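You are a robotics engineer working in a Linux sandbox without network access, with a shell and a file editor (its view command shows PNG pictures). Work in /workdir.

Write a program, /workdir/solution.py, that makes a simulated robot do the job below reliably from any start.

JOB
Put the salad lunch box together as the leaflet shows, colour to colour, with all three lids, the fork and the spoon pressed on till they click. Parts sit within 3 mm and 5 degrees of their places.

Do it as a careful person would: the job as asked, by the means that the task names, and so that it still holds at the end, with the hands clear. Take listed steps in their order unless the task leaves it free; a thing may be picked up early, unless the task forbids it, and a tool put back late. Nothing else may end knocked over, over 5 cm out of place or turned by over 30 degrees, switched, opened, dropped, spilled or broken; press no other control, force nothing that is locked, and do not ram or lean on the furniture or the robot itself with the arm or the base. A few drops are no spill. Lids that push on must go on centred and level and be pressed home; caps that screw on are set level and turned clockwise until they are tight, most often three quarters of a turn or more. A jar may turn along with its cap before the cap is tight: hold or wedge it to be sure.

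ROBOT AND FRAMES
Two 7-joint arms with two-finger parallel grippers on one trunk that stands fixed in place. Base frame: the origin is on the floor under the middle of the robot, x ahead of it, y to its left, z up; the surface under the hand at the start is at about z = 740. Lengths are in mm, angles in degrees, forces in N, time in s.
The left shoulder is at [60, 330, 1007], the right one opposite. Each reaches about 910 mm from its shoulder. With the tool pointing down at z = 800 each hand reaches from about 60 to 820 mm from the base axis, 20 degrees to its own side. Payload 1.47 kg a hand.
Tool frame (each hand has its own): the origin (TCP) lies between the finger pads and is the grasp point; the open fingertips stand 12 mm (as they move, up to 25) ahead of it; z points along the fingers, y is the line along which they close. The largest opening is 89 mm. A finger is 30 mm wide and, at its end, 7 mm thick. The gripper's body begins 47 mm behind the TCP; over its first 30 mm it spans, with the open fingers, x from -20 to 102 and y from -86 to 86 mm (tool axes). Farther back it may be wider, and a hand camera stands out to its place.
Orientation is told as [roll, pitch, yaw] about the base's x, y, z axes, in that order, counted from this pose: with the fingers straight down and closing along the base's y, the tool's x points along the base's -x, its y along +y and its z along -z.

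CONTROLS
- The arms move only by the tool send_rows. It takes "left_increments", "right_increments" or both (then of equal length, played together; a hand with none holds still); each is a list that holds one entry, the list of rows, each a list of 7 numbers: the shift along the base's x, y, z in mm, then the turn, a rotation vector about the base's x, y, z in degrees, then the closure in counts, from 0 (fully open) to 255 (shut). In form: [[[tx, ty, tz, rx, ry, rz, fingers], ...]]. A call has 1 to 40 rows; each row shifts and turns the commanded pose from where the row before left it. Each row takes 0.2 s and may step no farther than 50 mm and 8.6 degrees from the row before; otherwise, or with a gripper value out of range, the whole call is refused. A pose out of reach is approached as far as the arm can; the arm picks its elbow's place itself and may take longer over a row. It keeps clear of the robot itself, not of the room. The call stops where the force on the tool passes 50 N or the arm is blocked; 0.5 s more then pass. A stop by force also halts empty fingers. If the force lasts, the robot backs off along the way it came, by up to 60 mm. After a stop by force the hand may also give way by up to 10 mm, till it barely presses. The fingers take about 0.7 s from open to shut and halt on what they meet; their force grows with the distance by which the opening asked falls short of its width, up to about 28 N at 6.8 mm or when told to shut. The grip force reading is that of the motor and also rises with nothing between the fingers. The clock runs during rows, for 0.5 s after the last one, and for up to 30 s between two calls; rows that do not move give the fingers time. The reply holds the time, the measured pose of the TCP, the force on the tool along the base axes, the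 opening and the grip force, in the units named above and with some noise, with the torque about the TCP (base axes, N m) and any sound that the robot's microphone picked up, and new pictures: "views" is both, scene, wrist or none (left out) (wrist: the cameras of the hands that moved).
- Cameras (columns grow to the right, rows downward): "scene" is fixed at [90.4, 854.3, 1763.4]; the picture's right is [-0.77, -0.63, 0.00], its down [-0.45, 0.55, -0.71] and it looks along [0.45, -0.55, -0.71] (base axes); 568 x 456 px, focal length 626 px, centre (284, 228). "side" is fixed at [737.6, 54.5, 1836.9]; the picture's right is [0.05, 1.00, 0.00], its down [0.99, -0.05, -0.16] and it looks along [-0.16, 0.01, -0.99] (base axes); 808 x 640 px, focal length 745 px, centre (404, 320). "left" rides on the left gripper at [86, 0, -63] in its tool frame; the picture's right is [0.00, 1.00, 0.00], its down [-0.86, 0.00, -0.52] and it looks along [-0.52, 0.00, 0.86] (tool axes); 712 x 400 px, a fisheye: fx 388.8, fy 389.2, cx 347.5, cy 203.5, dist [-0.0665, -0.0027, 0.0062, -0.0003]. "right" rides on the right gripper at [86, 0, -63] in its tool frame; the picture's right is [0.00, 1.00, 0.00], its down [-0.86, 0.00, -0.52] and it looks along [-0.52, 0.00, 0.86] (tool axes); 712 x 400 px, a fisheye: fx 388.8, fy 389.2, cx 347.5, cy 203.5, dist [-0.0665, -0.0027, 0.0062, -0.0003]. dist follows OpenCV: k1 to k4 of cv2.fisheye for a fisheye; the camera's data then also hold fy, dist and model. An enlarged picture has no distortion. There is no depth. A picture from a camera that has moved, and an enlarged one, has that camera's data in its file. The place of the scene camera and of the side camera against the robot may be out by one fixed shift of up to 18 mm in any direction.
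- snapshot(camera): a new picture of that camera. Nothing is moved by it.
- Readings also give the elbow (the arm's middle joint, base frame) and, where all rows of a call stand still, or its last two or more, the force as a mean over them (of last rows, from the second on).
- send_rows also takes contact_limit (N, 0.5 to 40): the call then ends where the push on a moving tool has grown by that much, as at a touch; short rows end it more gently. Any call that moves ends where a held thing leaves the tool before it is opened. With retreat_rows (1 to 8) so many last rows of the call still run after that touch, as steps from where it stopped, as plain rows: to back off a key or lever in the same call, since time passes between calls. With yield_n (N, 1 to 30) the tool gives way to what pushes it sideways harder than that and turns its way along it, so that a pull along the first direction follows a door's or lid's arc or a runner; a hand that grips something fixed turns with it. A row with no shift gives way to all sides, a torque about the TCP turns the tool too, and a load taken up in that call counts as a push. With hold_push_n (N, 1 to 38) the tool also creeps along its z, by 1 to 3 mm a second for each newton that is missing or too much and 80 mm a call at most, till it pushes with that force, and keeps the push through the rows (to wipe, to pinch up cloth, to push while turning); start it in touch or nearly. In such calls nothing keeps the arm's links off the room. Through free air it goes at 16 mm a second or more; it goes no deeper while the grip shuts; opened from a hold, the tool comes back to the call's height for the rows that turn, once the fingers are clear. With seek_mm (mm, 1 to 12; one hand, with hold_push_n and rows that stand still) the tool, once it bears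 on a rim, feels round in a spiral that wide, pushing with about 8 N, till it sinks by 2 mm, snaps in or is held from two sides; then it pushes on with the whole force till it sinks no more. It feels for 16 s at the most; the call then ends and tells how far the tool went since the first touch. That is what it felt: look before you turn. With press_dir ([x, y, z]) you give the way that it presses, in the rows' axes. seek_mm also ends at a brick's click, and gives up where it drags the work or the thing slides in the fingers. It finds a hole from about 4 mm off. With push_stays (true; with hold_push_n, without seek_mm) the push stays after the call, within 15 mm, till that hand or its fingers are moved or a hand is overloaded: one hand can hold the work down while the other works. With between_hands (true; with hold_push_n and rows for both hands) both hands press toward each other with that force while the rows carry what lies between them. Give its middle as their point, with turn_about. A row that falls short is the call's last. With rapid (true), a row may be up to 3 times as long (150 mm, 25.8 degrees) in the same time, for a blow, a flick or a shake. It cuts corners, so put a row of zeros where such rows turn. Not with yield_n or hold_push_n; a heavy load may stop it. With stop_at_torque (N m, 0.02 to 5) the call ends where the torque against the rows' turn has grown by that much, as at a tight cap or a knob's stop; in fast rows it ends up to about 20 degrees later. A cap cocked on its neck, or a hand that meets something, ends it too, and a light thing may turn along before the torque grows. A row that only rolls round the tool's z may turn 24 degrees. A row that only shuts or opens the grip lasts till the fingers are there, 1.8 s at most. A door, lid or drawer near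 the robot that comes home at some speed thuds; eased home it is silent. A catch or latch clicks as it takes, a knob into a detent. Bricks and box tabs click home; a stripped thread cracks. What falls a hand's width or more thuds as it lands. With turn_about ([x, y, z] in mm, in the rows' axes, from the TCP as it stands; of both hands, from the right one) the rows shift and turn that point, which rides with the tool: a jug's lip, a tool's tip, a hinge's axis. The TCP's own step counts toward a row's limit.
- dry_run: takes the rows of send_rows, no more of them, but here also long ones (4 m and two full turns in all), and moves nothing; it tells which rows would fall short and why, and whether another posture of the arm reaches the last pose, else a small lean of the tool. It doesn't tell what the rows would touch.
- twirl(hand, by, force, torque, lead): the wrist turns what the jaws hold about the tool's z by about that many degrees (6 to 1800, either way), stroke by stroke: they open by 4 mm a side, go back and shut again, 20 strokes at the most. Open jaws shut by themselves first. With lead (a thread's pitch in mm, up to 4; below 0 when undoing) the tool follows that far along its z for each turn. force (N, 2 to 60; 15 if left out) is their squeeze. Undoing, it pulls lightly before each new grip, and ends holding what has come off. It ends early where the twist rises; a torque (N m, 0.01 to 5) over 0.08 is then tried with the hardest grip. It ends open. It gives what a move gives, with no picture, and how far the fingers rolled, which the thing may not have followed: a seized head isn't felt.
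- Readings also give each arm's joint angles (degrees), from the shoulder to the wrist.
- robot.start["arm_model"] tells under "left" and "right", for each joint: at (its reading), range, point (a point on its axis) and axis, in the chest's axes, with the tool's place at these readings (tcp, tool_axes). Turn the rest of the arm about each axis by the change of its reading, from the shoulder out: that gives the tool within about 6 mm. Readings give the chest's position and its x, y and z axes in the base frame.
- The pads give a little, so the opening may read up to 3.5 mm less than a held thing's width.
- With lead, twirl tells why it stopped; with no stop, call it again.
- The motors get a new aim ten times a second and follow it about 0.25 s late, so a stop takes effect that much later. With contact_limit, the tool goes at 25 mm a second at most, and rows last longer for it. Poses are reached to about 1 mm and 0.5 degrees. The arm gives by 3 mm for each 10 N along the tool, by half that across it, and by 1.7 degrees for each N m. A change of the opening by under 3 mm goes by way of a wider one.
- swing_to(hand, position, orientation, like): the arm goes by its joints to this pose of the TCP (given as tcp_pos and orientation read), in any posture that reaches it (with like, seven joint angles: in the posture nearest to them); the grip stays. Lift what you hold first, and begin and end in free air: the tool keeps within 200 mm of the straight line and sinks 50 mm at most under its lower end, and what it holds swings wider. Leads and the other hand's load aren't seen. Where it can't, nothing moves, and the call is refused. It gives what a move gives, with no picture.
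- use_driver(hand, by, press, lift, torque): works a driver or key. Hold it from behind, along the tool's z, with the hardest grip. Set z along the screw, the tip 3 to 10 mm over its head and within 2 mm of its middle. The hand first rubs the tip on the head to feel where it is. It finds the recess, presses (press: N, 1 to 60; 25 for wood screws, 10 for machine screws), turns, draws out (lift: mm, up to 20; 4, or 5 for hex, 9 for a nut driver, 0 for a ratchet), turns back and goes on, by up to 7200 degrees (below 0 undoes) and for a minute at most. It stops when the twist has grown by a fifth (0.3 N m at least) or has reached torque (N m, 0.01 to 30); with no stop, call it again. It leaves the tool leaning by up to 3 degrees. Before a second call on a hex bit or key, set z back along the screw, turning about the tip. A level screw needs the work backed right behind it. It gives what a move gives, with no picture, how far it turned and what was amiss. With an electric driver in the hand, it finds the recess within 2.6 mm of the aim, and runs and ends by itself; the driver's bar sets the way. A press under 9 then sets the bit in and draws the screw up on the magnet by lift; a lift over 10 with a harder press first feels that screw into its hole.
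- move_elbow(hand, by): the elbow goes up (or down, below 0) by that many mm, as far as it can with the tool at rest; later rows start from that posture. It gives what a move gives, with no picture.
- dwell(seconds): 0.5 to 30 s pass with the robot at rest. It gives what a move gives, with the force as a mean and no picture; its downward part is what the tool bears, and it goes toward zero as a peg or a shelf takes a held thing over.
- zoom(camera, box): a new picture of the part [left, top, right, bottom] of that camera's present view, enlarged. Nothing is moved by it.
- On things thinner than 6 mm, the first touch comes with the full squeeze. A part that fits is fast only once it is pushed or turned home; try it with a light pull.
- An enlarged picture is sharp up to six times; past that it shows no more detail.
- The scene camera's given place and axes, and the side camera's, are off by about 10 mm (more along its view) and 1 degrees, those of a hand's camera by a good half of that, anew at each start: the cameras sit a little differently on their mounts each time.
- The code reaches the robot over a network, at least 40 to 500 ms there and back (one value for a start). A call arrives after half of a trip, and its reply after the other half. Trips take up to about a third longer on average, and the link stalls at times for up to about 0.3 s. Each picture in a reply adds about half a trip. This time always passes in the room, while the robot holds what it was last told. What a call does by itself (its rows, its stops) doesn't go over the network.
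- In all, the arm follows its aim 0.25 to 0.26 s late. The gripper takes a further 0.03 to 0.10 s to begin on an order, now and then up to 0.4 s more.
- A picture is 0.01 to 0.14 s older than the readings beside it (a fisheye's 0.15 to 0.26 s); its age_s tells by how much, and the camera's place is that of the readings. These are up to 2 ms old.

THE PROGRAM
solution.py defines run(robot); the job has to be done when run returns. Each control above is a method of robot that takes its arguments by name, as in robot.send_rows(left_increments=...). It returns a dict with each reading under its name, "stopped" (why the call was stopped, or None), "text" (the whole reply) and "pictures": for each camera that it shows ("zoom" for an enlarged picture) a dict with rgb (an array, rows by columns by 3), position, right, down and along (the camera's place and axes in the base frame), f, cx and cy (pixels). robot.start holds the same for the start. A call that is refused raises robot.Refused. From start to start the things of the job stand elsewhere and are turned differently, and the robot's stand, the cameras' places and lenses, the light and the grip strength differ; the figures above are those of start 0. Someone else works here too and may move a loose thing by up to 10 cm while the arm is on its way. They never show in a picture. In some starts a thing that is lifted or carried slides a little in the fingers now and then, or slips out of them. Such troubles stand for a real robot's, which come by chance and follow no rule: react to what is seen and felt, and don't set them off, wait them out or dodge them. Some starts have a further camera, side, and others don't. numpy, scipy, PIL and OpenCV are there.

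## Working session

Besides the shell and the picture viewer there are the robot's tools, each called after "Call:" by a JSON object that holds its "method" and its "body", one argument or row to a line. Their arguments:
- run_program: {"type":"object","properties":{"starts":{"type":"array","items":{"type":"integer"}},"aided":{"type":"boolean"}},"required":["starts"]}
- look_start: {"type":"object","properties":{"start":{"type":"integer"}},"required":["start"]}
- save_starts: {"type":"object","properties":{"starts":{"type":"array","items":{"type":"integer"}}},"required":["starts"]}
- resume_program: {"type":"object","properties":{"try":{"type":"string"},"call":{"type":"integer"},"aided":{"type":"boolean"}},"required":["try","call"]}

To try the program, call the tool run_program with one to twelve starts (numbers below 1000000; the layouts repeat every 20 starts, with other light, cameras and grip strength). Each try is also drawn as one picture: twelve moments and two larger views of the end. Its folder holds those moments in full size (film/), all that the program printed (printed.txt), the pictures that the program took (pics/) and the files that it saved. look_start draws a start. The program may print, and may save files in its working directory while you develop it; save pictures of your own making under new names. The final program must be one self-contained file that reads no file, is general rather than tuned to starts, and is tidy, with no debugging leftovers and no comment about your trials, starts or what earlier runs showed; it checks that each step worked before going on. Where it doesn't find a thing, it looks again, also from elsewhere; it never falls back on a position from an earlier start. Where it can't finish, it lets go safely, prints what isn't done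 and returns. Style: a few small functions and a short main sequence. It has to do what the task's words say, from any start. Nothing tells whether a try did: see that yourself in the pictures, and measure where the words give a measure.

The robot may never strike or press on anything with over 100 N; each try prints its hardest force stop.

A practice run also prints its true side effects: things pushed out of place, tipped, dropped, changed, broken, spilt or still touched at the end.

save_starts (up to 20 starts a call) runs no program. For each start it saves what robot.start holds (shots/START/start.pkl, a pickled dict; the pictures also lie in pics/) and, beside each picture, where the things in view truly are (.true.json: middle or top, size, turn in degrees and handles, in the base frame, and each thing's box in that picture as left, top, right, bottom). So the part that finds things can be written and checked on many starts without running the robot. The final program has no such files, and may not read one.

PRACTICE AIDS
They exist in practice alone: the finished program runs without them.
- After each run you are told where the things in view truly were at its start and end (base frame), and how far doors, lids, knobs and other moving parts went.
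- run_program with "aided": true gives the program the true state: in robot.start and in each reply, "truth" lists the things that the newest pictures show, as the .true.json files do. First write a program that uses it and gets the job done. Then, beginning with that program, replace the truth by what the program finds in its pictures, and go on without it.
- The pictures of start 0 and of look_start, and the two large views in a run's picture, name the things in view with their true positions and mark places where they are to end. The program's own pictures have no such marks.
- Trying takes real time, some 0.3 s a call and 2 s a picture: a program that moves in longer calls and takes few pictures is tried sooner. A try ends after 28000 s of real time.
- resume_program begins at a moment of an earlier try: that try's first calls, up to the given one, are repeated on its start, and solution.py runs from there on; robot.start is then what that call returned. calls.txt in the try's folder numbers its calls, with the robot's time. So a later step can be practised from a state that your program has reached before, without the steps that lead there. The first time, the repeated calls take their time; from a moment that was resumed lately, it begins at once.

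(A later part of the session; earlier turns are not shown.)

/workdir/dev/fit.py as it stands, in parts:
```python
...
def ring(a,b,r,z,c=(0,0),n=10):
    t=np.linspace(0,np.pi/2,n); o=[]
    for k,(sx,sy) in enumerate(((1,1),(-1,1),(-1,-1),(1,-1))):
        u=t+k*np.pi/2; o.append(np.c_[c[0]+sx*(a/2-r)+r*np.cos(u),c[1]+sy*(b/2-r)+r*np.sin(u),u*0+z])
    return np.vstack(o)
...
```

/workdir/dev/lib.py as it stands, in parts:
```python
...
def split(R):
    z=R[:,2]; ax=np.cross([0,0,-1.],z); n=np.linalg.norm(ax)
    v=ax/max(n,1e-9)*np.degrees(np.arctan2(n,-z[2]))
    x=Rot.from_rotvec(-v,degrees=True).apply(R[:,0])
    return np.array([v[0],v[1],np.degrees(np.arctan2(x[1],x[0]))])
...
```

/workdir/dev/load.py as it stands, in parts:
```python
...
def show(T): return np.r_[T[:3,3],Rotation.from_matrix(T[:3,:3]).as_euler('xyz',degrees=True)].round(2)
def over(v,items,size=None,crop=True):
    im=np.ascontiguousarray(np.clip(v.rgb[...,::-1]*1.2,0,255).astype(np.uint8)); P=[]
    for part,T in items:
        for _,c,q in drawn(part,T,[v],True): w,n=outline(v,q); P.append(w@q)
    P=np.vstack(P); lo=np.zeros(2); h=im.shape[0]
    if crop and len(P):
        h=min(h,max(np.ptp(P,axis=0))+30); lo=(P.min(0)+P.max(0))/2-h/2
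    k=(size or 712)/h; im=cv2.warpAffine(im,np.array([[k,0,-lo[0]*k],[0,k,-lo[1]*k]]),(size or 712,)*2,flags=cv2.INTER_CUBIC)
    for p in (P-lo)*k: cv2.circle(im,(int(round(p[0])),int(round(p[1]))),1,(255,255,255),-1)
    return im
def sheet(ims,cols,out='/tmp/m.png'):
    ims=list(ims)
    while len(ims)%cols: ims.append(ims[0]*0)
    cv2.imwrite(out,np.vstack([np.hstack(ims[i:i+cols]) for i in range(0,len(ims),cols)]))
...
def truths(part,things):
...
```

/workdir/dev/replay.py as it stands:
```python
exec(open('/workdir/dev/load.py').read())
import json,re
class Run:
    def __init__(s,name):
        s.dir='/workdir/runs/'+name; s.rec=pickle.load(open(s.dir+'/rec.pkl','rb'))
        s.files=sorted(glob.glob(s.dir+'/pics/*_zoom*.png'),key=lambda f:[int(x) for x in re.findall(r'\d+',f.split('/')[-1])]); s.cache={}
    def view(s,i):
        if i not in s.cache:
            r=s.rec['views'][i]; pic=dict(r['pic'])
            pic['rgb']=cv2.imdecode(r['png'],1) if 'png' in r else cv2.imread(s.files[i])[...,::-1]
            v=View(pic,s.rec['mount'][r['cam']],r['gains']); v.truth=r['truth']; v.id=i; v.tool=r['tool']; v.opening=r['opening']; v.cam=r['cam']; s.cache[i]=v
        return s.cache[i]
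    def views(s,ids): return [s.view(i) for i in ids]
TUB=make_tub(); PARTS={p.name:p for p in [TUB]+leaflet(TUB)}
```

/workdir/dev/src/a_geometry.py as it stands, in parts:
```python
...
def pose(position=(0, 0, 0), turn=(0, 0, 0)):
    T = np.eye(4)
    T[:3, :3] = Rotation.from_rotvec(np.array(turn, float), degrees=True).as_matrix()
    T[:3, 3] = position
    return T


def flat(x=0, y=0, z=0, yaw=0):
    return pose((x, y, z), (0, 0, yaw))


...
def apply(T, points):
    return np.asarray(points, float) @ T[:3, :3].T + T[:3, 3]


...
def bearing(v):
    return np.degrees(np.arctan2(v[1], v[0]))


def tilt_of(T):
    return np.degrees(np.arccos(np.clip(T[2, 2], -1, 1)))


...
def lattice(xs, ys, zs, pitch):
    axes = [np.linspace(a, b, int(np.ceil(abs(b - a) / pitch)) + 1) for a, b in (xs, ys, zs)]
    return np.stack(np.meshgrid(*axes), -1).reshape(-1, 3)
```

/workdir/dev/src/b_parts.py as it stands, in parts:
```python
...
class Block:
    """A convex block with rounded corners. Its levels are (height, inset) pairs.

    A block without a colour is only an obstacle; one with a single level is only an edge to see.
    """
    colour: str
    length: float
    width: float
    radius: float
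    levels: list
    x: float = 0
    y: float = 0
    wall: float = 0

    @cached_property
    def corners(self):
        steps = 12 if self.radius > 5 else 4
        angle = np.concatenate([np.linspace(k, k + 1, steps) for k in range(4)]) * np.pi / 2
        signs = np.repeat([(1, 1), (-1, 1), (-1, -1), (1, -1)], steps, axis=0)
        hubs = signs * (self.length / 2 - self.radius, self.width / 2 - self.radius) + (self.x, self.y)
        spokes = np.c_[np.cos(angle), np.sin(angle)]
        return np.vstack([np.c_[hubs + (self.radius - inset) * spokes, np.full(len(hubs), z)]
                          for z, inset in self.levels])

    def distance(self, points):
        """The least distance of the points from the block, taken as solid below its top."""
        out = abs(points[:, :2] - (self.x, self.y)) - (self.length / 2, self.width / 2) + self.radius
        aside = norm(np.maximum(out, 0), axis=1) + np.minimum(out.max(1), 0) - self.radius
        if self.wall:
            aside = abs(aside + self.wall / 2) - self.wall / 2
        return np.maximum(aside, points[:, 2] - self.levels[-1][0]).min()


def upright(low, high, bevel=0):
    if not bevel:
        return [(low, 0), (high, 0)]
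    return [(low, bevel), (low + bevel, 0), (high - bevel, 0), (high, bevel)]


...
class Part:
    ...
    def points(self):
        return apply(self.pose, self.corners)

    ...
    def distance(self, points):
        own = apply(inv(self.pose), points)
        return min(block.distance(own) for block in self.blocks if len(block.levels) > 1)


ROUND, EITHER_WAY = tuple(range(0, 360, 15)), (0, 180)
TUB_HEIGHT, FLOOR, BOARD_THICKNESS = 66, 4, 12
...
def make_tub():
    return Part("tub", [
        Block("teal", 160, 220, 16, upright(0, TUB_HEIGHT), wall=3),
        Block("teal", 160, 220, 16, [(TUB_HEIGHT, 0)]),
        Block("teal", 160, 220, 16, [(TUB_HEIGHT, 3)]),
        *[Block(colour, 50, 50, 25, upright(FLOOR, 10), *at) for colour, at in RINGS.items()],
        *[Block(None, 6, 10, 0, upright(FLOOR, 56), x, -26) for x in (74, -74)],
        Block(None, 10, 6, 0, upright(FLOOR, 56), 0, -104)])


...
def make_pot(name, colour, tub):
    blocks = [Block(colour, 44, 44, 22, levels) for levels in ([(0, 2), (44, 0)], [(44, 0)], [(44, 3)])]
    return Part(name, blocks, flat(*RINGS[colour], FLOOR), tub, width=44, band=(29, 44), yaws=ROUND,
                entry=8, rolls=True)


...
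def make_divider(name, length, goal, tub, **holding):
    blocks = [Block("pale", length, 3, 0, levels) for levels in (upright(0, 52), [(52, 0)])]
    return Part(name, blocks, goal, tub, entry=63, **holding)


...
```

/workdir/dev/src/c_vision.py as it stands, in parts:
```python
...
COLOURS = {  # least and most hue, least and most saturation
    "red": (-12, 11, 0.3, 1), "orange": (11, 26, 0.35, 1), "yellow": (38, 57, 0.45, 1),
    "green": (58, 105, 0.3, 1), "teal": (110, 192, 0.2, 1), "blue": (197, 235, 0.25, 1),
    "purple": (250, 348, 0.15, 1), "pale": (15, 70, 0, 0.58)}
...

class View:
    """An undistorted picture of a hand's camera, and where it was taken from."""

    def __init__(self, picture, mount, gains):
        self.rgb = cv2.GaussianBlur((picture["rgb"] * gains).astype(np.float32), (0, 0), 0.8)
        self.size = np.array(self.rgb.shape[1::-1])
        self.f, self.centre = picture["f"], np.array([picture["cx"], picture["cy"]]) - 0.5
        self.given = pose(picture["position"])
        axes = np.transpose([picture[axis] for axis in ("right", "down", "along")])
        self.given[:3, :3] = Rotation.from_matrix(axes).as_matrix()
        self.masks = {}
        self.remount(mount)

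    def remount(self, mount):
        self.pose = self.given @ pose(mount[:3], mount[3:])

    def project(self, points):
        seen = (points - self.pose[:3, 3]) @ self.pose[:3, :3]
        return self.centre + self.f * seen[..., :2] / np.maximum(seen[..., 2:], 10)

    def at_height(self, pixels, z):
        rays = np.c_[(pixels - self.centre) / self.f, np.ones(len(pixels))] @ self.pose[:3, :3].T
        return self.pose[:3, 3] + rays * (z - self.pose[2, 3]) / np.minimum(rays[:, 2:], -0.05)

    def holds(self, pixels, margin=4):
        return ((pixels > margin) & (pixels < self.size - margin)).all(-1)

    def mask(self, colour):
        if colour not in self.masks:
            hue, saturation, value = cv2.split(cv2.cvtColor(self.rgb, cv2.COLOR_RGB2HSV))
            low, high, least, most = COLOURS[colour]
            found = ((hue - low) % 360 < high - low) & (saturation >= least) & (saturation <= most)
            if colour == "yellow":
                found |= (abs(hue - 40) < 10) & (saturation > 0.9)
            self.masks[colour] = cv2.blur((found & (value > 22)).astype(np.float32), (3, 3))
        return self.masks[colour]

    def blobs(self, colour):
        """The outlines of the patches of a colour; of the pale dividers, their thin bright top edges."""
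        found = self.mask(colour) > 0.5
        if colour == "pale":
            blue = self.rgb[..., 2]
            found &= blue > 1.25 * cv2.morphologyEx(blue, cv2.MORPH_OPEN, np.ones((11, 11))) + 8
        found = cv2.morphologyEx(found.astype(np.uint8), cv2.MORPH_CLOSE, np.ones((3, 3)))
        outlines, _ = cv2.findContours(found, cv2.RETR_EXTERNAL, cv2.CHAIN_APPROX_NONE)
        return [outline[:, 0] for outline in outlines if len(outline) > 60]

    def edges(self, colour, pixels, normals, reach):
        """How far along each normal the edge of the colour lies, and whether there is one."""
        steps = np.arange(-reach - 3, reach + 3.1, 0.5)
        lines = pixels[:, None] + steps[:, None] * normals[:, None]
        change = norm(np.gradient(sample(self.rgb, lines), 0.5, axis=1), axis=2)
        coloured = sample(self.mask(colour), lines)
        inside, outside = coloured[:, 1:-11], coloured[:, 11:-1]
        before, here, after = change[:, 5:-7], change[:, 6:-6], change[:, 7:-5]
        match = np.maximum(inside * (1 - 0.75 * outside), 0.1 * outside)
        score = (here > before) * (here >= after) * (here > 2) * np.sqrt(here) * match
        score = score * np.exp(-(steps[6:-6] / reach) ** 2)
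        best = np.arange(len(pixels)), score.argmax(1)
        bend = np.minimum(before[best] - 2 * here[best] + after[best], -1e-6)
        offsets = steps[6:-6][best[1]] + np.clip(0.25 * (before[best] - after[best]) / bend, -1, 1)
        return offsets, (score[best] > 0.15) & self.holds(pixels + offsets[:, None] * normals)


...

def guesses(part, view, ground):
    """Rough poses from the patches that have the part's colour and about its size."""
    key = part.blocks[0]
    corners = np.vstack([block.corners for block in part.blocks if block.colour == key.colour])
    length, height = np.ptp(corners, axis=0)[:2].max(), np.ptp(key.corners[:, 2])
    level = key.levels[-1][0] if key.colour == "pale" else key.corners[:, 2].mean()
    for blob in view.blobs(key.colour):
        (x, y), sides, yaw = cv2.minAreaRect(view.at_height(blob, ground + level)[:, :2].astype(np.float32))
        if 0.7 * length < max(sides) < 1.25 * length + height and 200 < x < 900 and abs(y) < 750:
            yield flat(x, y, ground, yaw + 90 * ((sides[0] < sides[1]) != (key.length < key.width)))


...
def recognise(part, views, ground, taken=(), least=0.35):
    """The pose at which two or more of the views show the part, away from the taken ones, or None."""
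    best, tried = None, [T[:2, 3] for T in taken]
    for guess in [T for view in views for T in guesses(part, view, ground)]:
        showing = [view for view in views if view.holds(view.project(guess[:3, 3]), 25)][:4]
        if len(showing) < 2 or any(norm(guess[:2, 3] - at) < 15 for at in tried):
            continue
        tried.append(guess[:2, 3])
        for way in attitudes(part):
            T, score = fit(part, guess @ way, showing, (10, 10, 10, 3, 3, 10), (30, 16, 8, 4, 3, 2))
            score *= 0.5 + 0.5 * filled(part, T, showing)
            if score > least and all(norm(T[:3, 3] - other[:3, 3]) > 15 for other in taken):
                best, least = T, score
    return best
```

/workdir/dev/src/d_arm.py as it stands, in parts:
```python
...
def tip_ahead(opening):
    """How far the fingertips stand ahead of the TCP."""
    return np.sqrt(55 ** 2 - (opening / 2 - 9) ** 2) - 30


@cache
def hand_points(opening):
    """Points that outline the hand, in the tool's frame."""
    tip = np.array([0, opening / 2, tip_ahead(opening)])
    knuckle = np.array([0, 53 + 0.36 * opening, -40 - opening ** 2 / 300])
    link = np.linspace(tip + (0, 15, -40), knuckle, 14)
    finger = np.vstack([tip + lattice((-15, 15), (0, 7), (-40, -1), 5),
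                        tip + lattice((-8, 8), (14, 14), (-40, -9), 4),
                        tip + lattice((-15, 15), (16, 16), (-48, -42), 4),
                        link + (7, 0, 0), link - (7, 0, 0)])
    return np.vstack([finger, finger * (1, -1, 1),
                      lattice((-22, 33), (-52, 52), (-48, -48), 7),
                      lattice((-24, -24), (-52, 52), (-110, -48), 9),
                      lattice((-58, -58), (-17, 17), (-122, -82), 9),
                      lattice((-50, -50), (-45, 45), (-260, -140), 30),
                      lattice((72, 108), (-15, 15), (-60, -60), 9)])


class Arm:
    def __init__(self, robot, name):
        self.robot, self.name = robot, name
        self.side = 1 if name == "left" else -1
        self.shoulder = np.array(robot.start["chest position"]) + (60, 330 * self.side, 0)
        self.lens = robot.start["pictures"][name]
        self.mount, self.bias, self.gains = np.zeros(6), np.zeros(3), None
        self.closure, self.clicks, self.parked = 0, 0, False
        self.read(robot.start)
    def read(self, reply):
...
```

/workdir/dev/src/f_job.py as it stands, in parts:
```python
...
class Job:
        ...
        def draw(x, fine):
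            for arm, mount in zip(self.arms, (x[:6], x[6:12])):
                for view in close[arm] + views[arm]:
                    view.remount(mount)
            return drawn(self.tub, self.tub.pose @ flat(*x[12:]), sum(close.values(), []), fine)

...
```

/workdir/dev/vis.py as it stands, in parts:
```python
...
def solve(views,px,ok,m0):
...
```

```bash
cd /workdir/dev; cat > /tmp/t.py <<'EOF'
exec(open('/workdir/dev/replay.py').read())
ims=[]
for n in ('012_start2','012_start6'):
  r=Run(n)
  for name in ('crouton pot','dressing pot'):
    p=PARTS[name]; row=[]
    t=[t for v in r.views(range(8)) for t in truths(p,v.truth)][0]
    for v in r.views(range(8)):
        if v.holds(v.project(t[0][:3,3]),25): row.append(over(v,[(p,t[0])],250)); print(n,name,v.id,v.size,v.f,[show(g)[:2] for g in guesses(p,v,752)])
    while len(row)<5: row.append(row[0]*0)
    ims+=row[:5]
sheet(ims,5)
EOF
python3 /tmp/t.py | cut -c1-250
```

```text
012_start2 crouton pot 0 [712 712] 527.3 [array([427.43, 156.62]), array([480.31, 290.17]), array([528.35, 387.69]), array([607.33, 219.07]), array([702.26,  49.75])]
012_start2 crouton pot 1 [712 712] 527.3 [array([260.96,  13.06]), array([488.9, 454. ]), array([513.64, 420.02]), array([542.31, 419.9 ]), array([424.72, 156.89]), array([550.77, 416.27]), array([485.41, 288.33]), array([559.44, 412.95]), array([567
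012_start2 crouton pot 2 [712 712] 527.3 [array([433.31, 145.76]), array([485.49, 294.47]), array([508.32, 445.49]), array([516.76, 442.24]), array([525.53, 439.44]), array([534.11, 436.33]), array([529.93, 509.98]), array([542.69, 433.03]), array([5
012_start2 crouton pot 3 [712 712] 527.3 [array([428.86, 163.79]), array([480.66, 293.93]), array([585.69, 149.88]), array([668.84, 479.78])]
012_start2 dressing pot 2 [712 712] 527.3 [array([410.01,  79.52]), array([570.12, 667.64]), array([712.92, 431.78]), array([708.7 , 657.41]), array([725.19, 667.46])]
012_start2 dressing pot 3 [712 712] 527.3 [array([475.84, 178.84]), array([567.01, 672.01]), array([712.24, 429.91]), array([845.19, 220.75])]
012_start6 crouton pot 0 [712 712] 527.3 [array([447.  , 355.59]), array([446.65, 190.85]), array([591.3 , 410.67]), array([586.57,  20.06]), array([ 621.55, -167.6 ]), array([753.07,  51.37]), array([ 760.52, -265.36])]
012_start6 crouton pot 1 [712 712] 527.3 [array([539.11, 441.28]), array([445.41, 192.29]), array([598.75, 418.73]), array([606.73, 425.63]), array([592.41,  15.3 ]), array([ 652.  , -121.96]), array([700.41, -89.55]), array([755.85,  49.42])]
012_start6 crouton pot 2 [712 712] 527.3 [array([285.44,  88.75]), array([310.86, 138.06]), array([339.76, 114.08]), array([234.94, 644.84]), array([362.5 , 173.24]), array([449.32, 211.32]), array([554.75, 477.63]), array([558.01, 486.21]), array([5
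012_start6 crouton pot 3 [712 712] 527.3 [array([348.86, 192.75]), array([373.  , 208.66]), array([451.26, 181.33]), array([544.52, 475.29]), array([547.56, 483.8 ]), array([550.86, 492.35]), array([554.09, 500.84]), array([633.03, 158.83]), array([5
012_start6 dressing pot 0 [712 712] 527.3 [array([478.63, 295.83]), array([575.91, 107.6 ]), array([ 729.88, -280.72]), array([ 754.33, -218.95])]
012_start6 dressing pot 1 [712 712] 527.3 [array([483.87, 290.91]), array([592.65,  99.56]), array([681.28,  48.66])]
012_start6 dressing pot 2 [712 712] 527.3 [array([482.42, 300.24]), array([590.28, 124.25]), array([606.39, 677.35]), array([651.68, 680.44]), array([670.36, 649.58]), array([737.81, 664.24]), array([726.63, 623.09]), array([745.92, 668.6 ]), array([
012_start6 dressing pot 3 [712 712] 527.3 [array([479.46, 293.21]), array([577.95, 131.55]), array([745.34, 734.63]), array([891.66, 151.66])]
```

View /tmp/m.png

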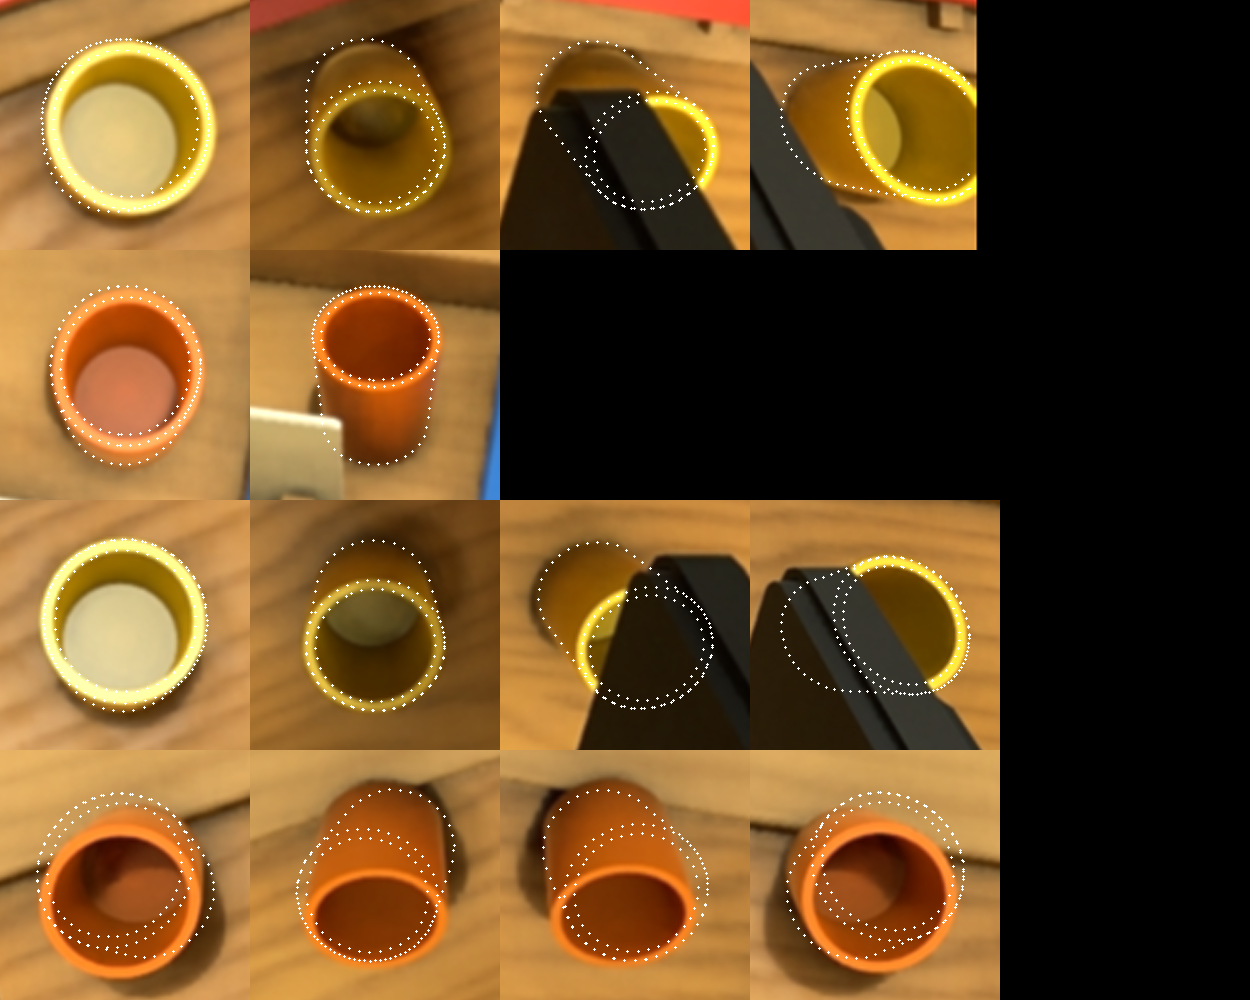

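```bash
cd /workdir/dev; cp -r src src_v1; python3 - <<'EOF'
import re
p='/workdir/dev/src/c_vision.py'; s=open(p).read()
a=s.index('class View:'); b=s.index('def guesses(')
new='''class View:
    """An undistorted picture of a hand's camera, and where it was taken from."""

    def __init__(self, picture, mount, gains):
        self.rgb = cv2.GaussianBlur((picture["rgb"] * gains).astype(np.float32), (0, 0), 0.8)
        self.tone = np.log(self.rgb + 25)
        self.size = np.array(self.rgb.shape[1::-1])
        self.f, self.centre = picture["f"], np.array([picture["cx"], picture["cy"]]) - 0.5
        self.given = pose(picture["position"])
        axes = np.transpose([picture[axis] for axis in ("right", "down", "along")])
        self.given[:3, :3] = Rotation.from_matrix(axes).as_matrix()
        self.masks, self.clear = {}, np.pad(np.ones(self.size[::-1] - 10, np.uint8), 5)
        self.remount(mount)

    def remount(self, mount):
        self.pose = pose(mount[6:]) @ self.given @ pose(mount[:3], mount[3:6])

    def project(self, points):
        seen = (points - self.pose[:3, 3]) @ self.pose[:3, :3]
        return self.centre + self.f * seen[..., :2] / np.maximum(seen[..., 2:], 10)

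    def at_height(self, pixels, z):
        rays = np.c_[(pixels - self.centre) / self.f, np.ones(len(pixels))] @ self.pose[:3, :3].T
        return self.pose[:3, 3] + rays * (z - self.pose[2, 3]) / np.minimum(rays[:, 2:], -0.05)

    def hide(self, points):
        """Disregard from now on what lies behind the hull of the points."""
        cv2.fillConvexPoly(self.clear, cv2.convexHull(self.project(points).astype(np.int32)), 0)

    def shows(self, pixels):
        column, row = np.clip(pixels, 0, self.size - 1).astype(int).T
        return self.clear[row, column] > 0

    def mask(self, colour):
        if colour not in self.masks:
            hue, saturation, value = cv2.split(cv2.cvtColor(self.rgb, cv2.COLOR_RGB2HSV))
            low, high, least, most = COLOURS[colour]
            found = ((hue - low) % 360 < high - low) & (saturation >= least) & (saturation <= most)
            if colour == "yellow":
                found |= (abs(hue - 40) < 10) & (saturation > 0.9)
            self.masks[colour] = cv2.blur((found & (value > 22)).astype(np.float32), (3, 3))
        return self.masks[colour]

    def blobs(self, colour):
        """The outlines of the patches of a colour; of the pale dividers, their thin bright top edges."""
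        found = self.mask(colour) > 0.5
        if colour == "pale":
            blue = self.rgb[..., 2]
            found &= blue > 1.25 * cv2.morphologyEx(blue, cv2.MORPH_OPEN, np.ones((11, 11))) + 8
        found = cv2.morphologyEx(found.astype(np.uint8), cv2.MORPH_CLOSE, np.ones((3, 3)))
        outlines, _ = cv2.findContours(found * self.clear, cv2.RETR_EXTERNAL, cv2.CHAIN_APPROX_NONE)
        return [outline[:, 0] for outline in outlines if len(outline) > 60]

    def edges(self, colour, pixels, normals, reach):
        """The few likeliest edges on each normal: how far out they lie, and how likely they bound the colour."""
        steps = np.arange(-int(reach) - 3, int(reach) + 4)
        lines = pixels[:, None] + steps[:, None] * normals[:, None]
        tone = np.mean([sample(self.tone, lines + normals[:, None, ::-1] * (k, -k)) for k in (-2, 0, 2)], axis=0)
        change, coloured = norm(np.gradient(tone, axis=1), axis=2), sample(self.mask(colour), lines)
        before, here, after = change[:, 2:-4], change[:, 3:-3], change[:, 4:-2]
        inside, outside = coloured[:, 1:-5], coloured[:, 6:]
        likely = (here > before) * (here >= after) * np.clip(here / 0.025 - 0.4, 0, 1)
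        likely = likely * (0.3 + inside * (0.7 - 0.3 * outside)) * (0.7 + 0.3 * np.tanh(here / 0.1))
        offsets = steps[3:-3] + 0.5 * (before - after) / np.minimum(before - 2 * here + after, -1e-6)
        best = np.argsort(-likely, axis=1)[:, :4]
        return np.take_along_axis(offsets, best, 1), np.take_along_axis(likely, best, 1)


def sample(image, pixels):
    pixels = pixels.astype(np.float32)
    return cv2.remap(image, pixels[..., 0], pixels[..., 1], cv2.INTER_LINEAR, borderMode=cv2.BORDER_REPLICATE)


def outline(view, corners):
    """Evenly spaced points on the hull of the pixels, as weights of these, and their normals."""
    first = cv2.convexHull(corners.astype(np.float32), returnPoints=False)[:, 0]
    second = np.roll(first, -1)
    sides = corners[second] - corners[first]
    lengths = norm(sides, axis=1) + 1e-9
    ends = np.cumsum(lengths)
    along = np.arange(1, ends[-1], max(5, np.sqrt(ends[-1]) / 4))
    side = np.searchsorted(ends, along)
    share = (ends[side] - along) / lengths[side]
    weights = np.zeros((len(along), len(corners)))
    weights[np.arange(len(along)), first[side]] = share
    weights[np.arange(len(along)), second[side]] += 1 - share
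    shown = view.shows(weights @ corners)
    return weights[shown], (sides[side, ::-1] * (1, -1) / lengths[side, None])[shown]


def drawn(part, T, views):
    """The corners of the part's outlines as the views would show them."""
    return [(view, block.colour, view.project(apply(T, corners)))
            for view in views for block in part.blocks for corners in block.outlines]


def probe(draw, x, doubt):
    """For points on the outlines of draw(x): how they move outward with x, and the edges near them."""
    found = [(np.zeros((10, len(x))), np.zeros((10, 4)), np.zeros((10, 4)))]
    for (view, colour, corners), *nudged in zip(draw(x), *map(draw, x + np.eye(len(x)) / 100)):
        weights, normals = outline(view, corners)
        if len(weights):
            slopes = np.transpose([100 * (weights @ (moved - corners) * normals).sum(1) for _, _, moved in nudged])
            reach = min(4 + 2 * doubt * norm(slopes, axis=1).max(), 150)
            found.append((slopes, *view.edges(colour, weights @ corners, normals, reach)))
    return map(np.vstack, zip(*found))


def adjust(draw, count):
    """So many numbers x, each of size 1 or so, for which draw(x) lies on the pictures' edges, and how well."""
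    x, dice = np.zeros(count), np.random.default_rng(0)
    for doubt, tries in ((1, 40), (0.5, 20), (0.15, 5), (0.03, 1)):
        slopes, offsets, likely = probe(draw, x, doubt)
        steps = dice.normal(size=(tries, count)) * np.linspace(0, 1, tries)[:, None] ** 0.3 * doubt
        stiffness = len(slopes) / 100
        for blur in np.geomspace(0.5 * doubt, 0.005, 9):
            scale = 1.5 + blur * norm(slopes, axis=1, keepdims=True)
            hits = likely * np.exp(-np.minimum(((offsets - (steps @ slopes.T)[..., None]) / scale) ** 2, 30))
            pulls = (hits.max(2, keepdims=True) * slopes / scale ** 2).transpose(0, 2, 1)
            aims = offsets[np.arange(len(offsets)), hits.argmax(2), None]
            steps = np.linalg.solve(pulls @ slopes + stiffness * np.eye(count),
                                    pulls @ aims - stiffness * x[:, None])[..., 0]
        scores = hits.max(2).mean(1)
        best = np.argmax(scores - 0.002 * norm(x + steps, axis=1) ** 2)
        x = x + steps[best]
    return x, scores[best]


def fit(part, T, views, spread):
    """The pose near T at which the views show the part, and how well they agree."""
    pivot = flat(z=np.mean(part.band or 0))

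    def moved(x):
        return T @ pivot @ pose(*np.reshape(x * spread, (2, 3))) @ inv(pivot)

    x, score = adjust(lambda x: drawn(part, moved(x), views), 6)
    return moved(x), score


'''
s=s[:a]+new+s[b:]
s=s.replace('''view.holds(view.project(guess[:3, 3]), 25)][:4]''','''view.shows(view.project(apply(guess, part.corners))).mean() > 0.6][:4]''')
s=s.replace('(10, 10, 10, 3, 3, 10), (30, 16, 8, 4, 3, 2))','(8, 8, 8, 8, 8, 8))')
open(p,'w').write(s)

p='/workdir/dev/src/b_parts.py'; s=open(p).read()
s=s.replace('''    A block without a colour is only an obstacle; one with a single level is only an edge to see.
''','''    A block without a colour is only an obstacle; one with a wall is hollow and open at the top.
''')
a=s.index('    @cached_property\n    def corners(self):\n        steps'); b=s.index('    def distance(self, points):\n        """The least')
s=s[:a]+'''    def ring(self, z, inset):
        steps = 9 if self.radius > 5 else 3
        angle = np.concatenate([np.linspace(k, k + 1, steps) for k in range(4)]) * np.pi / 2
        signs = np.repeat([(1, 1), (-1, 1), (-1, -1), (1, -1)], steps, axis=0)
        hubs = signs * (self.length / 2 - self.radius, self.width / 2 - self.radius) + (self.x, self.y)
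        return np.c_[hubs + (self.radius - inset) * np.c_[np.cos(angle), np.sin(angle)], np.full(len(hubs), z)]

    @cached_property
    def corners(self):
        return np.vstack([self.ring(*level) for level in self.levels])

    @cached_property
    def outlines(self):
        """The sets of corners whose hulls show as edges: the whole block, its top, its opening."""
        z, inset = self.levels[-1]
        tops = [self.ring(z, inset + wall) for wall in sorted({0, self.wall})]
        return [self.corners, *tops] if self.colour else []

'''+s[b:]
s=s.replace('''        Block("teal", 160, 220, 16, [(TUB_HEIGHT, 0)]),
        Block("teal", 160, 220, 16, [(TUB_HEIGHT, 3)]),
''','')
s=s.replace('''blocks = [Block(colour, 44, 44, 22, levels) for levels in ([(0, 2), (44, 0)], [(44, 0)], [(44, 3)])]''','''blocks = [Block(colour, 44, 44, 22, [(0, 2), (44, 0)], wall=3)]''')
s=s.replace('''blocks = [Block("pale", length, 3, 0, levels) for levels in (upright(0, 52), [(52, 0)])]''','''blocks = [Block("pale", length, 3, 0, upright(0, 52))]''')
s=s.replace(''' for block in self.blocks if len(block.levels) > 1)''',''' for block in self.blocks)''')
open(p,'w').write(s)

p='/workdir/dev/src/d_arm.py'; s=open(p).read()
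a=s.index('@cache\ndef hand_points'); b=s.index('class Arm:')
s=s[:a]+'''def finger_pieces(opening):
    """Points that outline the fingers' tips and links, in the tool's frame."""
    tip = np.array([0, opening / 2, tip_ahead(opening)])
    knuckle = np.array([0, 53 + 0.36 * opening, -40 - opening ** 2 / 300])
    link = np.linspace(tip + (0, 15, -40), knuckle, 14)
    end = tip + np.vstack([lattice((-15, 15), (0, 7), (-40, -1), 5), lattice((-8, 8), (14, 14), (-40, -9), 4),
                           lattice((-15, 15), (16, 16), (-48, -42), 4)])
    return [piece * (1, side, 1) for piece in (end, np.vstack([link + (7, 0, 0), link - (7, 0, 0)])) for side in (1, -1)]


@cache
def hand_points(opening):
    """Points that outline the whole hand, in the tool's frame."""
    return np.vstack([*finger_pieces(opening),
                      lattice((-22, 33), (-52, 52), (-48, -48), 7),
                      lattice((-24, -24), (-52, 52), (-110, -48), 9),
                      lattice((-58, -58), (-17, 17), (-122, -82), 9),
                      lattice((-50, -50), (-45, 45), (-260, -140), 30),
                      lattice((72, 108), (-15, 15), (-60, -60), 9)])


'''+s[b:]
open(p,'w').write(s)

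p='/workdir/dev/load.py'; s=open(p).read()
s=s.replace('drawn(part,T,[v],True)','drawn(part,T,[v])'); open(p,'w').write(s)
p='/workdir/dev/replay.py'; s=open(p).read()
s=s.replace("v=View(pic,s.rec['mount'][r['cam']],r['gains']);","v=View(pic,np.r_[s.rec['mount'][r['cam']],0,0,0][:9],r['gains']); [v.hide(apply(r['tool'],q)) for q in finger_pieces(r['opening'])];"); open(p,'w').write(s)
EOF
cat >> replay.py <<'EOF'
def error(part,T,views):
    ts=[t for v in views for t in truths(part,v.truth)]
    if not ts or T is None: return None
    mid=np.ptp(part.corners[:,2])/2; c=apply(T,(0,0,mid)); t,tilt=min(ts,key=lambda t:norm(t[0][:3,3]-T[:3,3]))
    dy=0 if part.yaws==ROUND else (bearing(T[:3,0])-bearing(t[:3,0])+180/len(part.yaws))%(360/len(part.yaws))-180/len(part.yaws)
    return np.r_[c-apply(t,(0,0,mid)),dy,tilt_of(T)-tilt]
EOF
cat > /tmp/t.py <<'EOF'
exec(open('/workdir/dev/replay.py').read())
for n in ('012_start2','012_start6'):
  r=Run(n); taken=[]
  for k,f in enumerate(r.rec['fits']):
    if n[-1]=='2' and (18<=k<=27 or k>39): continue
    p=PARTS[f['name']]; vs=r.views(f['views']); t=time.time()
    if f['T'] is None:
        F=recognise(p,vs,752,taken if k==2 else (),least=0.1); s=0
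        if F is not None: s=fit(p,F,[v for v in vs if v.shows(v.project(apply(F,p.corners))).mean()>.6],np.ones(6)*.3)[1]
        taken=[F]
    else: F,s=fit(p,f['T'],vs,np.array(f['spread']))
    print(k,'rec' if f['T'] is None else 'fit',p.name,f"{s:.2f}",error(p,F,vs),'old',error(p,f['F'],vs),f"{time.time()-t:.1f}s")
EOF
python3 /tmp/t.py
```

```text
0 rec tub 0.62 [-1.22 -0.89 -0.38  0.09  0.16] old [-3.02  8.23 -2.02  0.46  1.2 ] 3.6s
1 rec freezer pack 0.55 [-1.32 -1.2   0.45 -0.16  1.28] old [-1.62 -0.35  6.69 -0.69  8.25] 0.3s
2 rec freezer pack 0.56 [-1.33 -0.98  0.37  0.08  1.44] old [-1.88 -1.    7.21  0.16  8.44] 0.1s
3 rec drain grid 0.77 [-2.06 -0.82 -0.14  0.23  0.9 ] old [-0.74 -1.08  0.04  0.44  1.25] 0.5s
4 rec crouton pot 0.71 [-1.26 -1.44  1.11  0.    1.53] old [ 54.72 132.59 -10.08   0.     1.64] 13.4s
5 rec dressing pot 0.65 [-1.56 -0.89  0.67  0.    0.27] old [ 2.77 -0.47 -6.97  0.    6.75] 6.6s
6 rec crouton lid 0.79 [-1.63 -1.09 -0.17  0.    0.53] old [-1.67 -1.13 -0.41  0.    1.03] 1.5s
7 rec dressing lid 0.46 [332.82 388.92 -11.34   0.     4.28] old [-1.79 -1.51  0.03  0.    0.97] 0.6s
8 rec long divider 0.65 [  -1.4    -0.48   -0.22 -179.99    0.91] old [-1.21 -0.93 -0.8   0.01  1.57] 0.7s
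9 rec short divider 0.71 [-1.1  -1.24 -0.14  0.35  1.27] old [-1.3  -1.13  0.15  0.3   1.36] 0.2s
10 rec box lid 0.45 [-1.55 -0.62 -0.61  0.41  0.23] old [-1.58 -0.67 -0.07  0.44  0.21] 1.6s
11 rec spoon 0.56 [-1.34  0.02  0.86 -0.01  4.41] old [-1.3   0.22  0.65  0.07  1.28] 0.4s
12 rec fork 0.45 [-1.91 -0.5  -1.5   0.1   3.06] old [-1.19 -2.59  1.13 -0.62  4.18] 0.5s
13 fit freezer pack 0.32 [-1.89 -0.52  6.69 -0.95  8.26] old [-4.1  -0.45  7.02 -0.93  8.23] 0.1s
14 rec freezer pack 0.66 [-1.07 -1.46 -0.24  0.05  1.54] old [-1.37 -1.03 -0.64 -0.06  2.09] 0.3s
15 fit freezer pack 0.52 [-1.17 -1.11 -0.65  0.    0.02] old [-5.91 -1.13 -0.77 -0.09  0.03] 0.1s
16 fit tub 0.49 [-1.01 -1.36 -0.1   0.01  0.  ] old [-1.06 -1.37 -0.1   0.01  0.  ] 0.3s
17 fit freezer pack 0.45 [-0.41 -0.53  0.09 -0.52  0.23] old [ 0.04  4.9  -0.85 -1.25  0.45] 0.1s
28 fit tub 0.58 [-0.83 -1.26 -0.09  0.04  0.02] old [-0.83 -1.22 -0.09  0.01  0.02] 0.3s
29 fit freezer pack 0.54 [-1.22  0.   -2.34  0.04 -1.83] old [-1.48  1.72 -2.41 -0.26 -1.9 ] 0.0s
30 fit freezer pack 0.32 [-1.63 -1.89  7.14  1.09  8.46] old [-3.81 -1.91  7.46  1.12  8.45] 0.1s
31 rec freezer pack 0.64 [-0.99 -0.91 -0.41  0.24  0.73] old [-1.27 -0.56 -1.06  0.2   0.73] 0.3s
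32 fit freezer pack 0.39 [-1.78 -0.72 -0.86  0.19  0.15] old [-1.1  -0.64 -0.88  0.11  0.09] 0.1s
33 fit tub 0.52 [-0.77 -1.38 -0.09  0.01  0.02] old [-0.8  -1.31 -0.09 -0.01  0.02] 0.2s
34 fit freezer pack 0.47 [-1.07 -0.67  0.32  0.54 -0.68] old [-1.34  2.89 -0.71  0.9  -0.32] 0.1s
35 fit tub 0.59 [-0.87 -1.33 -0.09  0.06  0.02] old [-0.83 -1.24 -0.09  0.03  0.02] 0.3s
36 fit freezer pack 0.52 [-0.88 -1.05  0.05 -0.23  0.17] old [-0.84 -1.04 -0.24 -0.08  0.17] 0.0s
37 fit drain grid 0.80 [-1.55 -0.17 -0.14  0.35  0.05] old [-1.76 -0.11 -0.28  0.3   0.26] 0.1s
38 fit tub 0.38 [-0.88 -1.15 -0.09  0.02  0.02] old [-0.88 -1.23 -0.09 -0.    0.02] 0.3s
39 fit drain grid 0.62 [-0.37 -1.22  0.4   0.02 -0.33] old [-0.35 -1.26  0.53  0.07 -0.41] 0.1s
0 rec tub 0.57 [ 0.3   0.24 -0.32 -0.07  0.28] old [ 6.85 -0.23 -3.39 -1.09  1.88] 2.8s
1 rec freezer pack 0.56 [-0.02  0.51  0.92 -0.11  1.21] old [ 0.45  0.75 -0.22 -0.12  0.9 ] 0.4s
2 rec freezer pack 0.60 [ 0.46  0.7  -0.15 -0.01  1.24] old [ 0.74  0.77 -1.69 -0.14  1.49] 0.3s
3 rec drain grid 0.80 [ 0.4   1.23 -0.59  0.27  0.45] old [ 0.97  1.45 -0.07  0.38  0.9 ] 0.8s
4 rec crouton pot 0.68 [ 0.53  0.19 -0.22  0.    1.83] old [ 146.79 -180.36  -13.      0.      4.55] 13.2s
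5 rec dressing pot 0.37 [ -4.78   4.04  -7.05   0.   -15.01] old [ -3.06   2.83  -8.82   0.   -17.9 ] 9.0s
6 rec crouton lid 0.75 [-0.03  0.33 -1.24  0.    0.67] old [ 0.11  0.29 -1.16  0.    1.04] 1.1s
7 rec dressing lid 0.50 [ 0.05 -0.14 -0.37  0.    2.21] old [ 0.42 -0.04 -0.68  0.    1.42] 0.5s
8 rec long divider 0.62 [  3.07  -0.73  -1.02 179.93  -2.67] old [  0.34   0.7   -0.88 179.89   0.45] 0.3s
9 rec short divider 0.64 [1.69 0.75 0.46 0.27 3.74] old [0.47 0.57 0.59 0.16 1.53] 0.3s
10 rec box lid 0.45 [ 0.44  0.69 -1.23  0.25  0.24] old [ 0.4   0.62 -0.59  0.1   0.46] 1.3s
11 rec spoon 0.59 [ 0.27  1.28 -0.01 -0.35  1.09] old [ 0.22  1.33 -0.59 -0.28  1.37] 0.4s
12 rec fork 0.48 [ 0.33  0.63 -1.98 -0.21  3.38] old [-0.3  -0.66  1.12  0.13  4.16] 0.5s
13 fit freezer pack 0.54 [-0.05  0.57 -0.42 -0.14  0.13] old [-0.03  0.6  -0.39 -0.18  0.02] 0.1s
14 fit tub 0.47 [-0.71  0.19 -0.2  -0.13  0.  ] old [-0.69  0.08 -0.2  -0.11  0.  ] 0.3s
15 fit freezer pack 0.40 [-0.69  0.44 -0.76  0.08  0.09] old [-0.56  3.67 -1.95 -0.08  0.  ] 0.1s
16 fit tub 0.55 [-0.6   0.24 -0.2  -0.13  0.  ] old [-0.57  0.23 -0.2  -0.11  0.  ] 0.3s
17 fit freezer pack 0.63 [-0.27  0.11 -0.14  0.01  0.03] old [-0.21 -0.12 -0.33  0.11  0.14] 0.0s
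18 fit freezer pack 0.52 [-0.48  0.57 -1.56 -0.22  0.09] old [-0.39  0.62 -1.64 -0.27  0.04] 0.1s
19 rec freezer pack 0.70 [ 0.02  1.24 -0.73  0.35  0.8 ] old [-0.05  1.19 -1.02  0.27  0.86] 0.2s
20 fit freezer pack 0.55 [-0.62  0.75 -1.18  0.41  0.03] old [-2.54  0.83 -1.31  0.36  0.05] 0.1s
21 fit tub 0.44 [-0.56  0.21 -0.2  -0.08  0.  ] old [-0.27 -0.08 -0.2  -0.03  0.  ] 0.2s
22 fit freezer pack 0.42 [-0.67  0.22 -0.03 -0.36  0.2 ] old [-0.8   6.43 -2.15 -0.47  0.61] 0.1s
23 fit tub 0.49 [-0.87  0.22 -0.2  -0.06  0.  ] old [-0.78  0.16 -0.2  -0.05  0.  ] 0.2s
24 fit freezer pack 0.58 [-0.43  1.73 -2.19  0.16 -1.76] old [-0.32  3.98 -2.3   0.18 -1.93] 0.0s
25 fit drain grid 0.76 [-0.18  0.57 -0.57  0.34  0.17] old [-0.33  0.1  -0.98  0.29  0.5 ] 0.1s
26 fit tub 0.31 [-0.57  0.24 -0.2  -0.02  0.  ] old [-0.08  0.08 -0.2  -0.04  0.  ] 0.2s
27 rec tub 0.13 [ 26.96  11.06 -10.44  -5.01   5.08] old None 0.5s
```

```bash
cd /workdir; awk '/fit26/,/Traceback/' runs/012_start6/out.txt | cut -c1-200 | head -20;  awk '/fit54/,/Traceback/' runs/012_start2/out.txt | cut -c1-200 | head -20; head -50 runs/012_start2/out.txt | grep swin | cut -c1-200; cat dev/kin.py
```

```text
 fit26 tub v[33, 34] s=0.25 d=[ 0.7 -0.1 -0.   0.   0.   0. ] err [-0.1  0.1 -0.2] yaw -0.0 tilt 0.0/0
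 rec27 tub None  0.1s
the tub is no longer where it was
   # 148 send l 236.2 [730.0, 159.0, 939.1] [0.1, -0.1, 89.6] F [-0.2, -0.6, -0.5] M [0.01, 0.02, 0.01] w 9.9 28.2 q [7, 56, 21, 40, -17, 87, -71]  
   # 149 swing_to REFUSED it found no way there; nothing moved
it found no way there; nothing moved
   # 150 send l 237.2 [730.5, 157.8, 939.0] [0.1, -0.1, 89.6] F [-0.6, 0.0, 0.0] M [-0.01, 0.02, 0.01] w 9.9 28.0 q [7, 56, 21, 39, -17, 87, -71]  
   # 151 swing_to REFUSED it found no way there; nothing moved
it found no way there; nothing moved
   # 152 send l 238.2 [730.8, 158.5, 940.1] [0.1, -0.1, 89.6] F [0.1, 0.5, 0.0] M [-0.01, -0.04, 0.01] w 9.9 27.7 q [7, 56, 21, 38, -17, 87, -71]  
   # 153 swing_to REFUSED it found no way there; nothing moved
it found no way there; nothing moved
   # 154 send l 238.9 [730.8, 158.5, 940.0] [0.1, -0.1, 89.6] F [-0.1, -0.32, -0.41] M [0.01, 0.0, 0.0] w 9.9 27.9 q [7, 56, 21, 38, -17, 87, -71]  
   # 155 swing_to REFUSED it found no way there; nothing moved
it found no way there; nothing moved
   # 156 send l 239.8 [730.8, 158.5, 940.1] [0.1, -0.1, 89.6] F [-0.16, 0.09, -0.3] M [0.02, 0.01, 0.01] w 9.9 28.1 q [7, 56, 21, 38, -17, 87, -71]  
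   # 157 swing_to REFUSED it found no way there; nothing moved
it found no way there; nothing moved
Traceback (most recent call last):
the hand met something above the drain grid
   # 332 send l 526.9 [561.0, 193.6, 939.8] [0.3, -6.3, 179.4] F [0.4, -0.6, -0.4] M [0.01, 0.02, 0.02] w 31.8 0.0 q [17, 15, -3, 101, 3, 70, 13]  
   # 333 swing_to REFUSED it found no way there; nothing moved
it found no way there; nothing moved
   # 334 send l 527.8 [561.0, 193.6, 939.6] [0.3, -6.3, 179.4] F [-0.07, 0.14, 0.21] M [0.01, -0.04, -0.03] w 31.8 0.1 q [17, 15, -3, 101, 3, 70, 13]  
   # 335 swing_to REFUSED it found no way there; nothing moved
it found no way there; nothing moved
   # 336 send l 528.6 [561.0, 193.6, 939.7] [0.3, -6.3, 179.4] F [0.01, 0.31, 0.09] M [-0.01, -0.01, 0.01] w 31.8 0.1 q [17, 15, -3, 101, 3, 70, 13]  
   # 337 swing_to REFUSED it found no way there; nothing moved
it found no way there; nothing moved
Traceback (most recent call last):
import sys; sys.path.insert(0,'/workdir/dev')
from fit import *; from lib import ori
S=pickle.load(open('shots/17/start.pkl','rb'))
def fk(h,q):
    m=S['arm_model'][h]; p=np.array(m['tcp']); R=np.array(m['tool_axes']).T
    for i in range(6,-1,-1):
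        Q=Rot.from_rotvec(np.array(m['axis'][i])*(q[i]-m['at'][i]),degrees=True).as_matrix(); c=np.array(m['point'][i]); p=c+Q@(p-c); R=Q@R
    T=np.eye(4); T[:3,:3]=R; T[:3,3]=p+[0,0,1007]; return T
for d in sys.argv[1:]:
  L=pickle.load(open(d+'/log.pkl','rb')); tub=[t for t in L[0]['truth'] if t['name']=='lunch tub'][0]['centre']; print(d,tub)
  for h in ('left','right'):
    LL=[l for l in L if l['cam']==h and l['tag']!='fingers']; VV=[View(l['pic']) for l in LL]; G=[v.given for v in VV]
    def setv(x):
        for l,v,g in zip(LL,VV,G):
            q=np.array(l['st'][h+'_joint angles']); D=fk(h,q+x[6:13])@np.linalg.inv(fk(h,q))
            v.given=(ap(D,g[0]),D[:3,:3]@g[1]); v.correct(x[:6])
    def pieces(x):
        a,b,r,w,rx,ry,rd,rz=x[17:25]
        return [ring(a,b,r,66),ring(a-2*w,b-2*w,r-w,66)]+[np.vstack([ring(rd,rd,rd/2,z,(s*rx,ry)) for z in (3,rz)]) for s in (1,-1)]
    def model(x):
        setv(x); T=pose(x[13:16],[0,0,x[16]]); P=pieces(x)
        return [(v,v.project(ap(T,p))) for k,v in enumerate(VV) for p in P]
    def coarse(x):
        T=pose([*tub[:2],752]); p=np.vstack([ring(160,220,16,z) for z in (0,66)])
        return [(v,v.correct(x).project(ap(T,p))) for v in VV]
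    m,_,_=bundle(coarse,np.zeros(6),[5,5,5,1,1,1],reach=(30,20,12,8,5,3))
    x=np.r_[m,np.zeros(7),tub[0],tub[1],752,0,160,220,16,3,39,-67.3,50,9]
    for sj in (1e-4,0.3):
        x,m,per=bundle(model,x,np.r_[[3]*6,1e-4,[sj]*5,1e-4,[3]*12],reach=(4,3,2,2))
        print(h,m.round(3),x[:6].round(2),x[6:13].round(3),x[13:17].round(2),x[17:].round(2))
        if sj<.1:
            setv(x)
            print(np.array([show(fit([v],pose(x[13:16],[0,0,x[16]]),pieces(x),free=(0,1,2,5),reach=(4,3,2))[0])[[0,1,2,5]]-x[13:17] for v in VV]).T.round(2))
```

```bash
cd /workdir/dev; cat > /tmp/t.py <<'EOF'
exec(open('/workdir/dev/replay.py').read())
ims=[]
for n in ('012_start2','012_start6'):
  r=Run(n)
  for name in ('dressing lid',):
    p=PARTS[name]; row=[]
    t=[t for v in r.views(range(8)) for t in truths(p,v.truth)][0]
    for v in r.views(range(8)):
        if v.shows(v.project(t[0][None,:3,3]))[0]:
            row.append(over(v,[(p,t[0])],250)); c=sample(v.rgb,v.project(apply(t[0],[[(0,0,14)]]))); print(n,v.id,c.ravel(),cv2.cvtColor(c,cv2.COLOR_RGB2HSV).ravel(),r.rec['views'][v.id]['gains'])
    while len(row)<5: row.append(row[0]*0)
    ims+=row[:5]
sheet(ims,5)
EOF
python3 /tmp/t.py | cut -c1-250
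```

```text
012_start2 0 [225.78 118.18  44.56] [ 24.38   0.8  225.78] [1.14 1.24 1.27]
012_start2 1 [252.47 131.3   41.12] [ 25.6    0.84 252.47] [1.14 1.24 1.27]
012_start2 2 [247.84 123.9   21.09] [ 27.2    0.91 247.84] [1.14 1.24 1.27]
012_start2 4 [232.63 130.09  62.91] [ 23.75   0.73 232.63] [1.1  1.18 1.2 ]
012_start2 5 [245.68 130.41  49.14] [ 24.81   0.8  245.68] [1.1  1.18 1.2 ]
012_start6 0 [228.72 120.06  38.21] [ 25.78   0.83 228.72] [0.98 1.02 1.03]
012_start6 1 [215.45 137.42  91.02] [ 22.38   0.58 215.45] [0.98 1.02 1.03]
012_start6 4 [231.26 117.35  34.39] [ 25.28   0.85 231.26] [1.24 1.33 1.41]
012_start6 5 [234.52 140.12  83.06] [ 22.6    0.65 234.52] [1.24 1.33 1.41]
```

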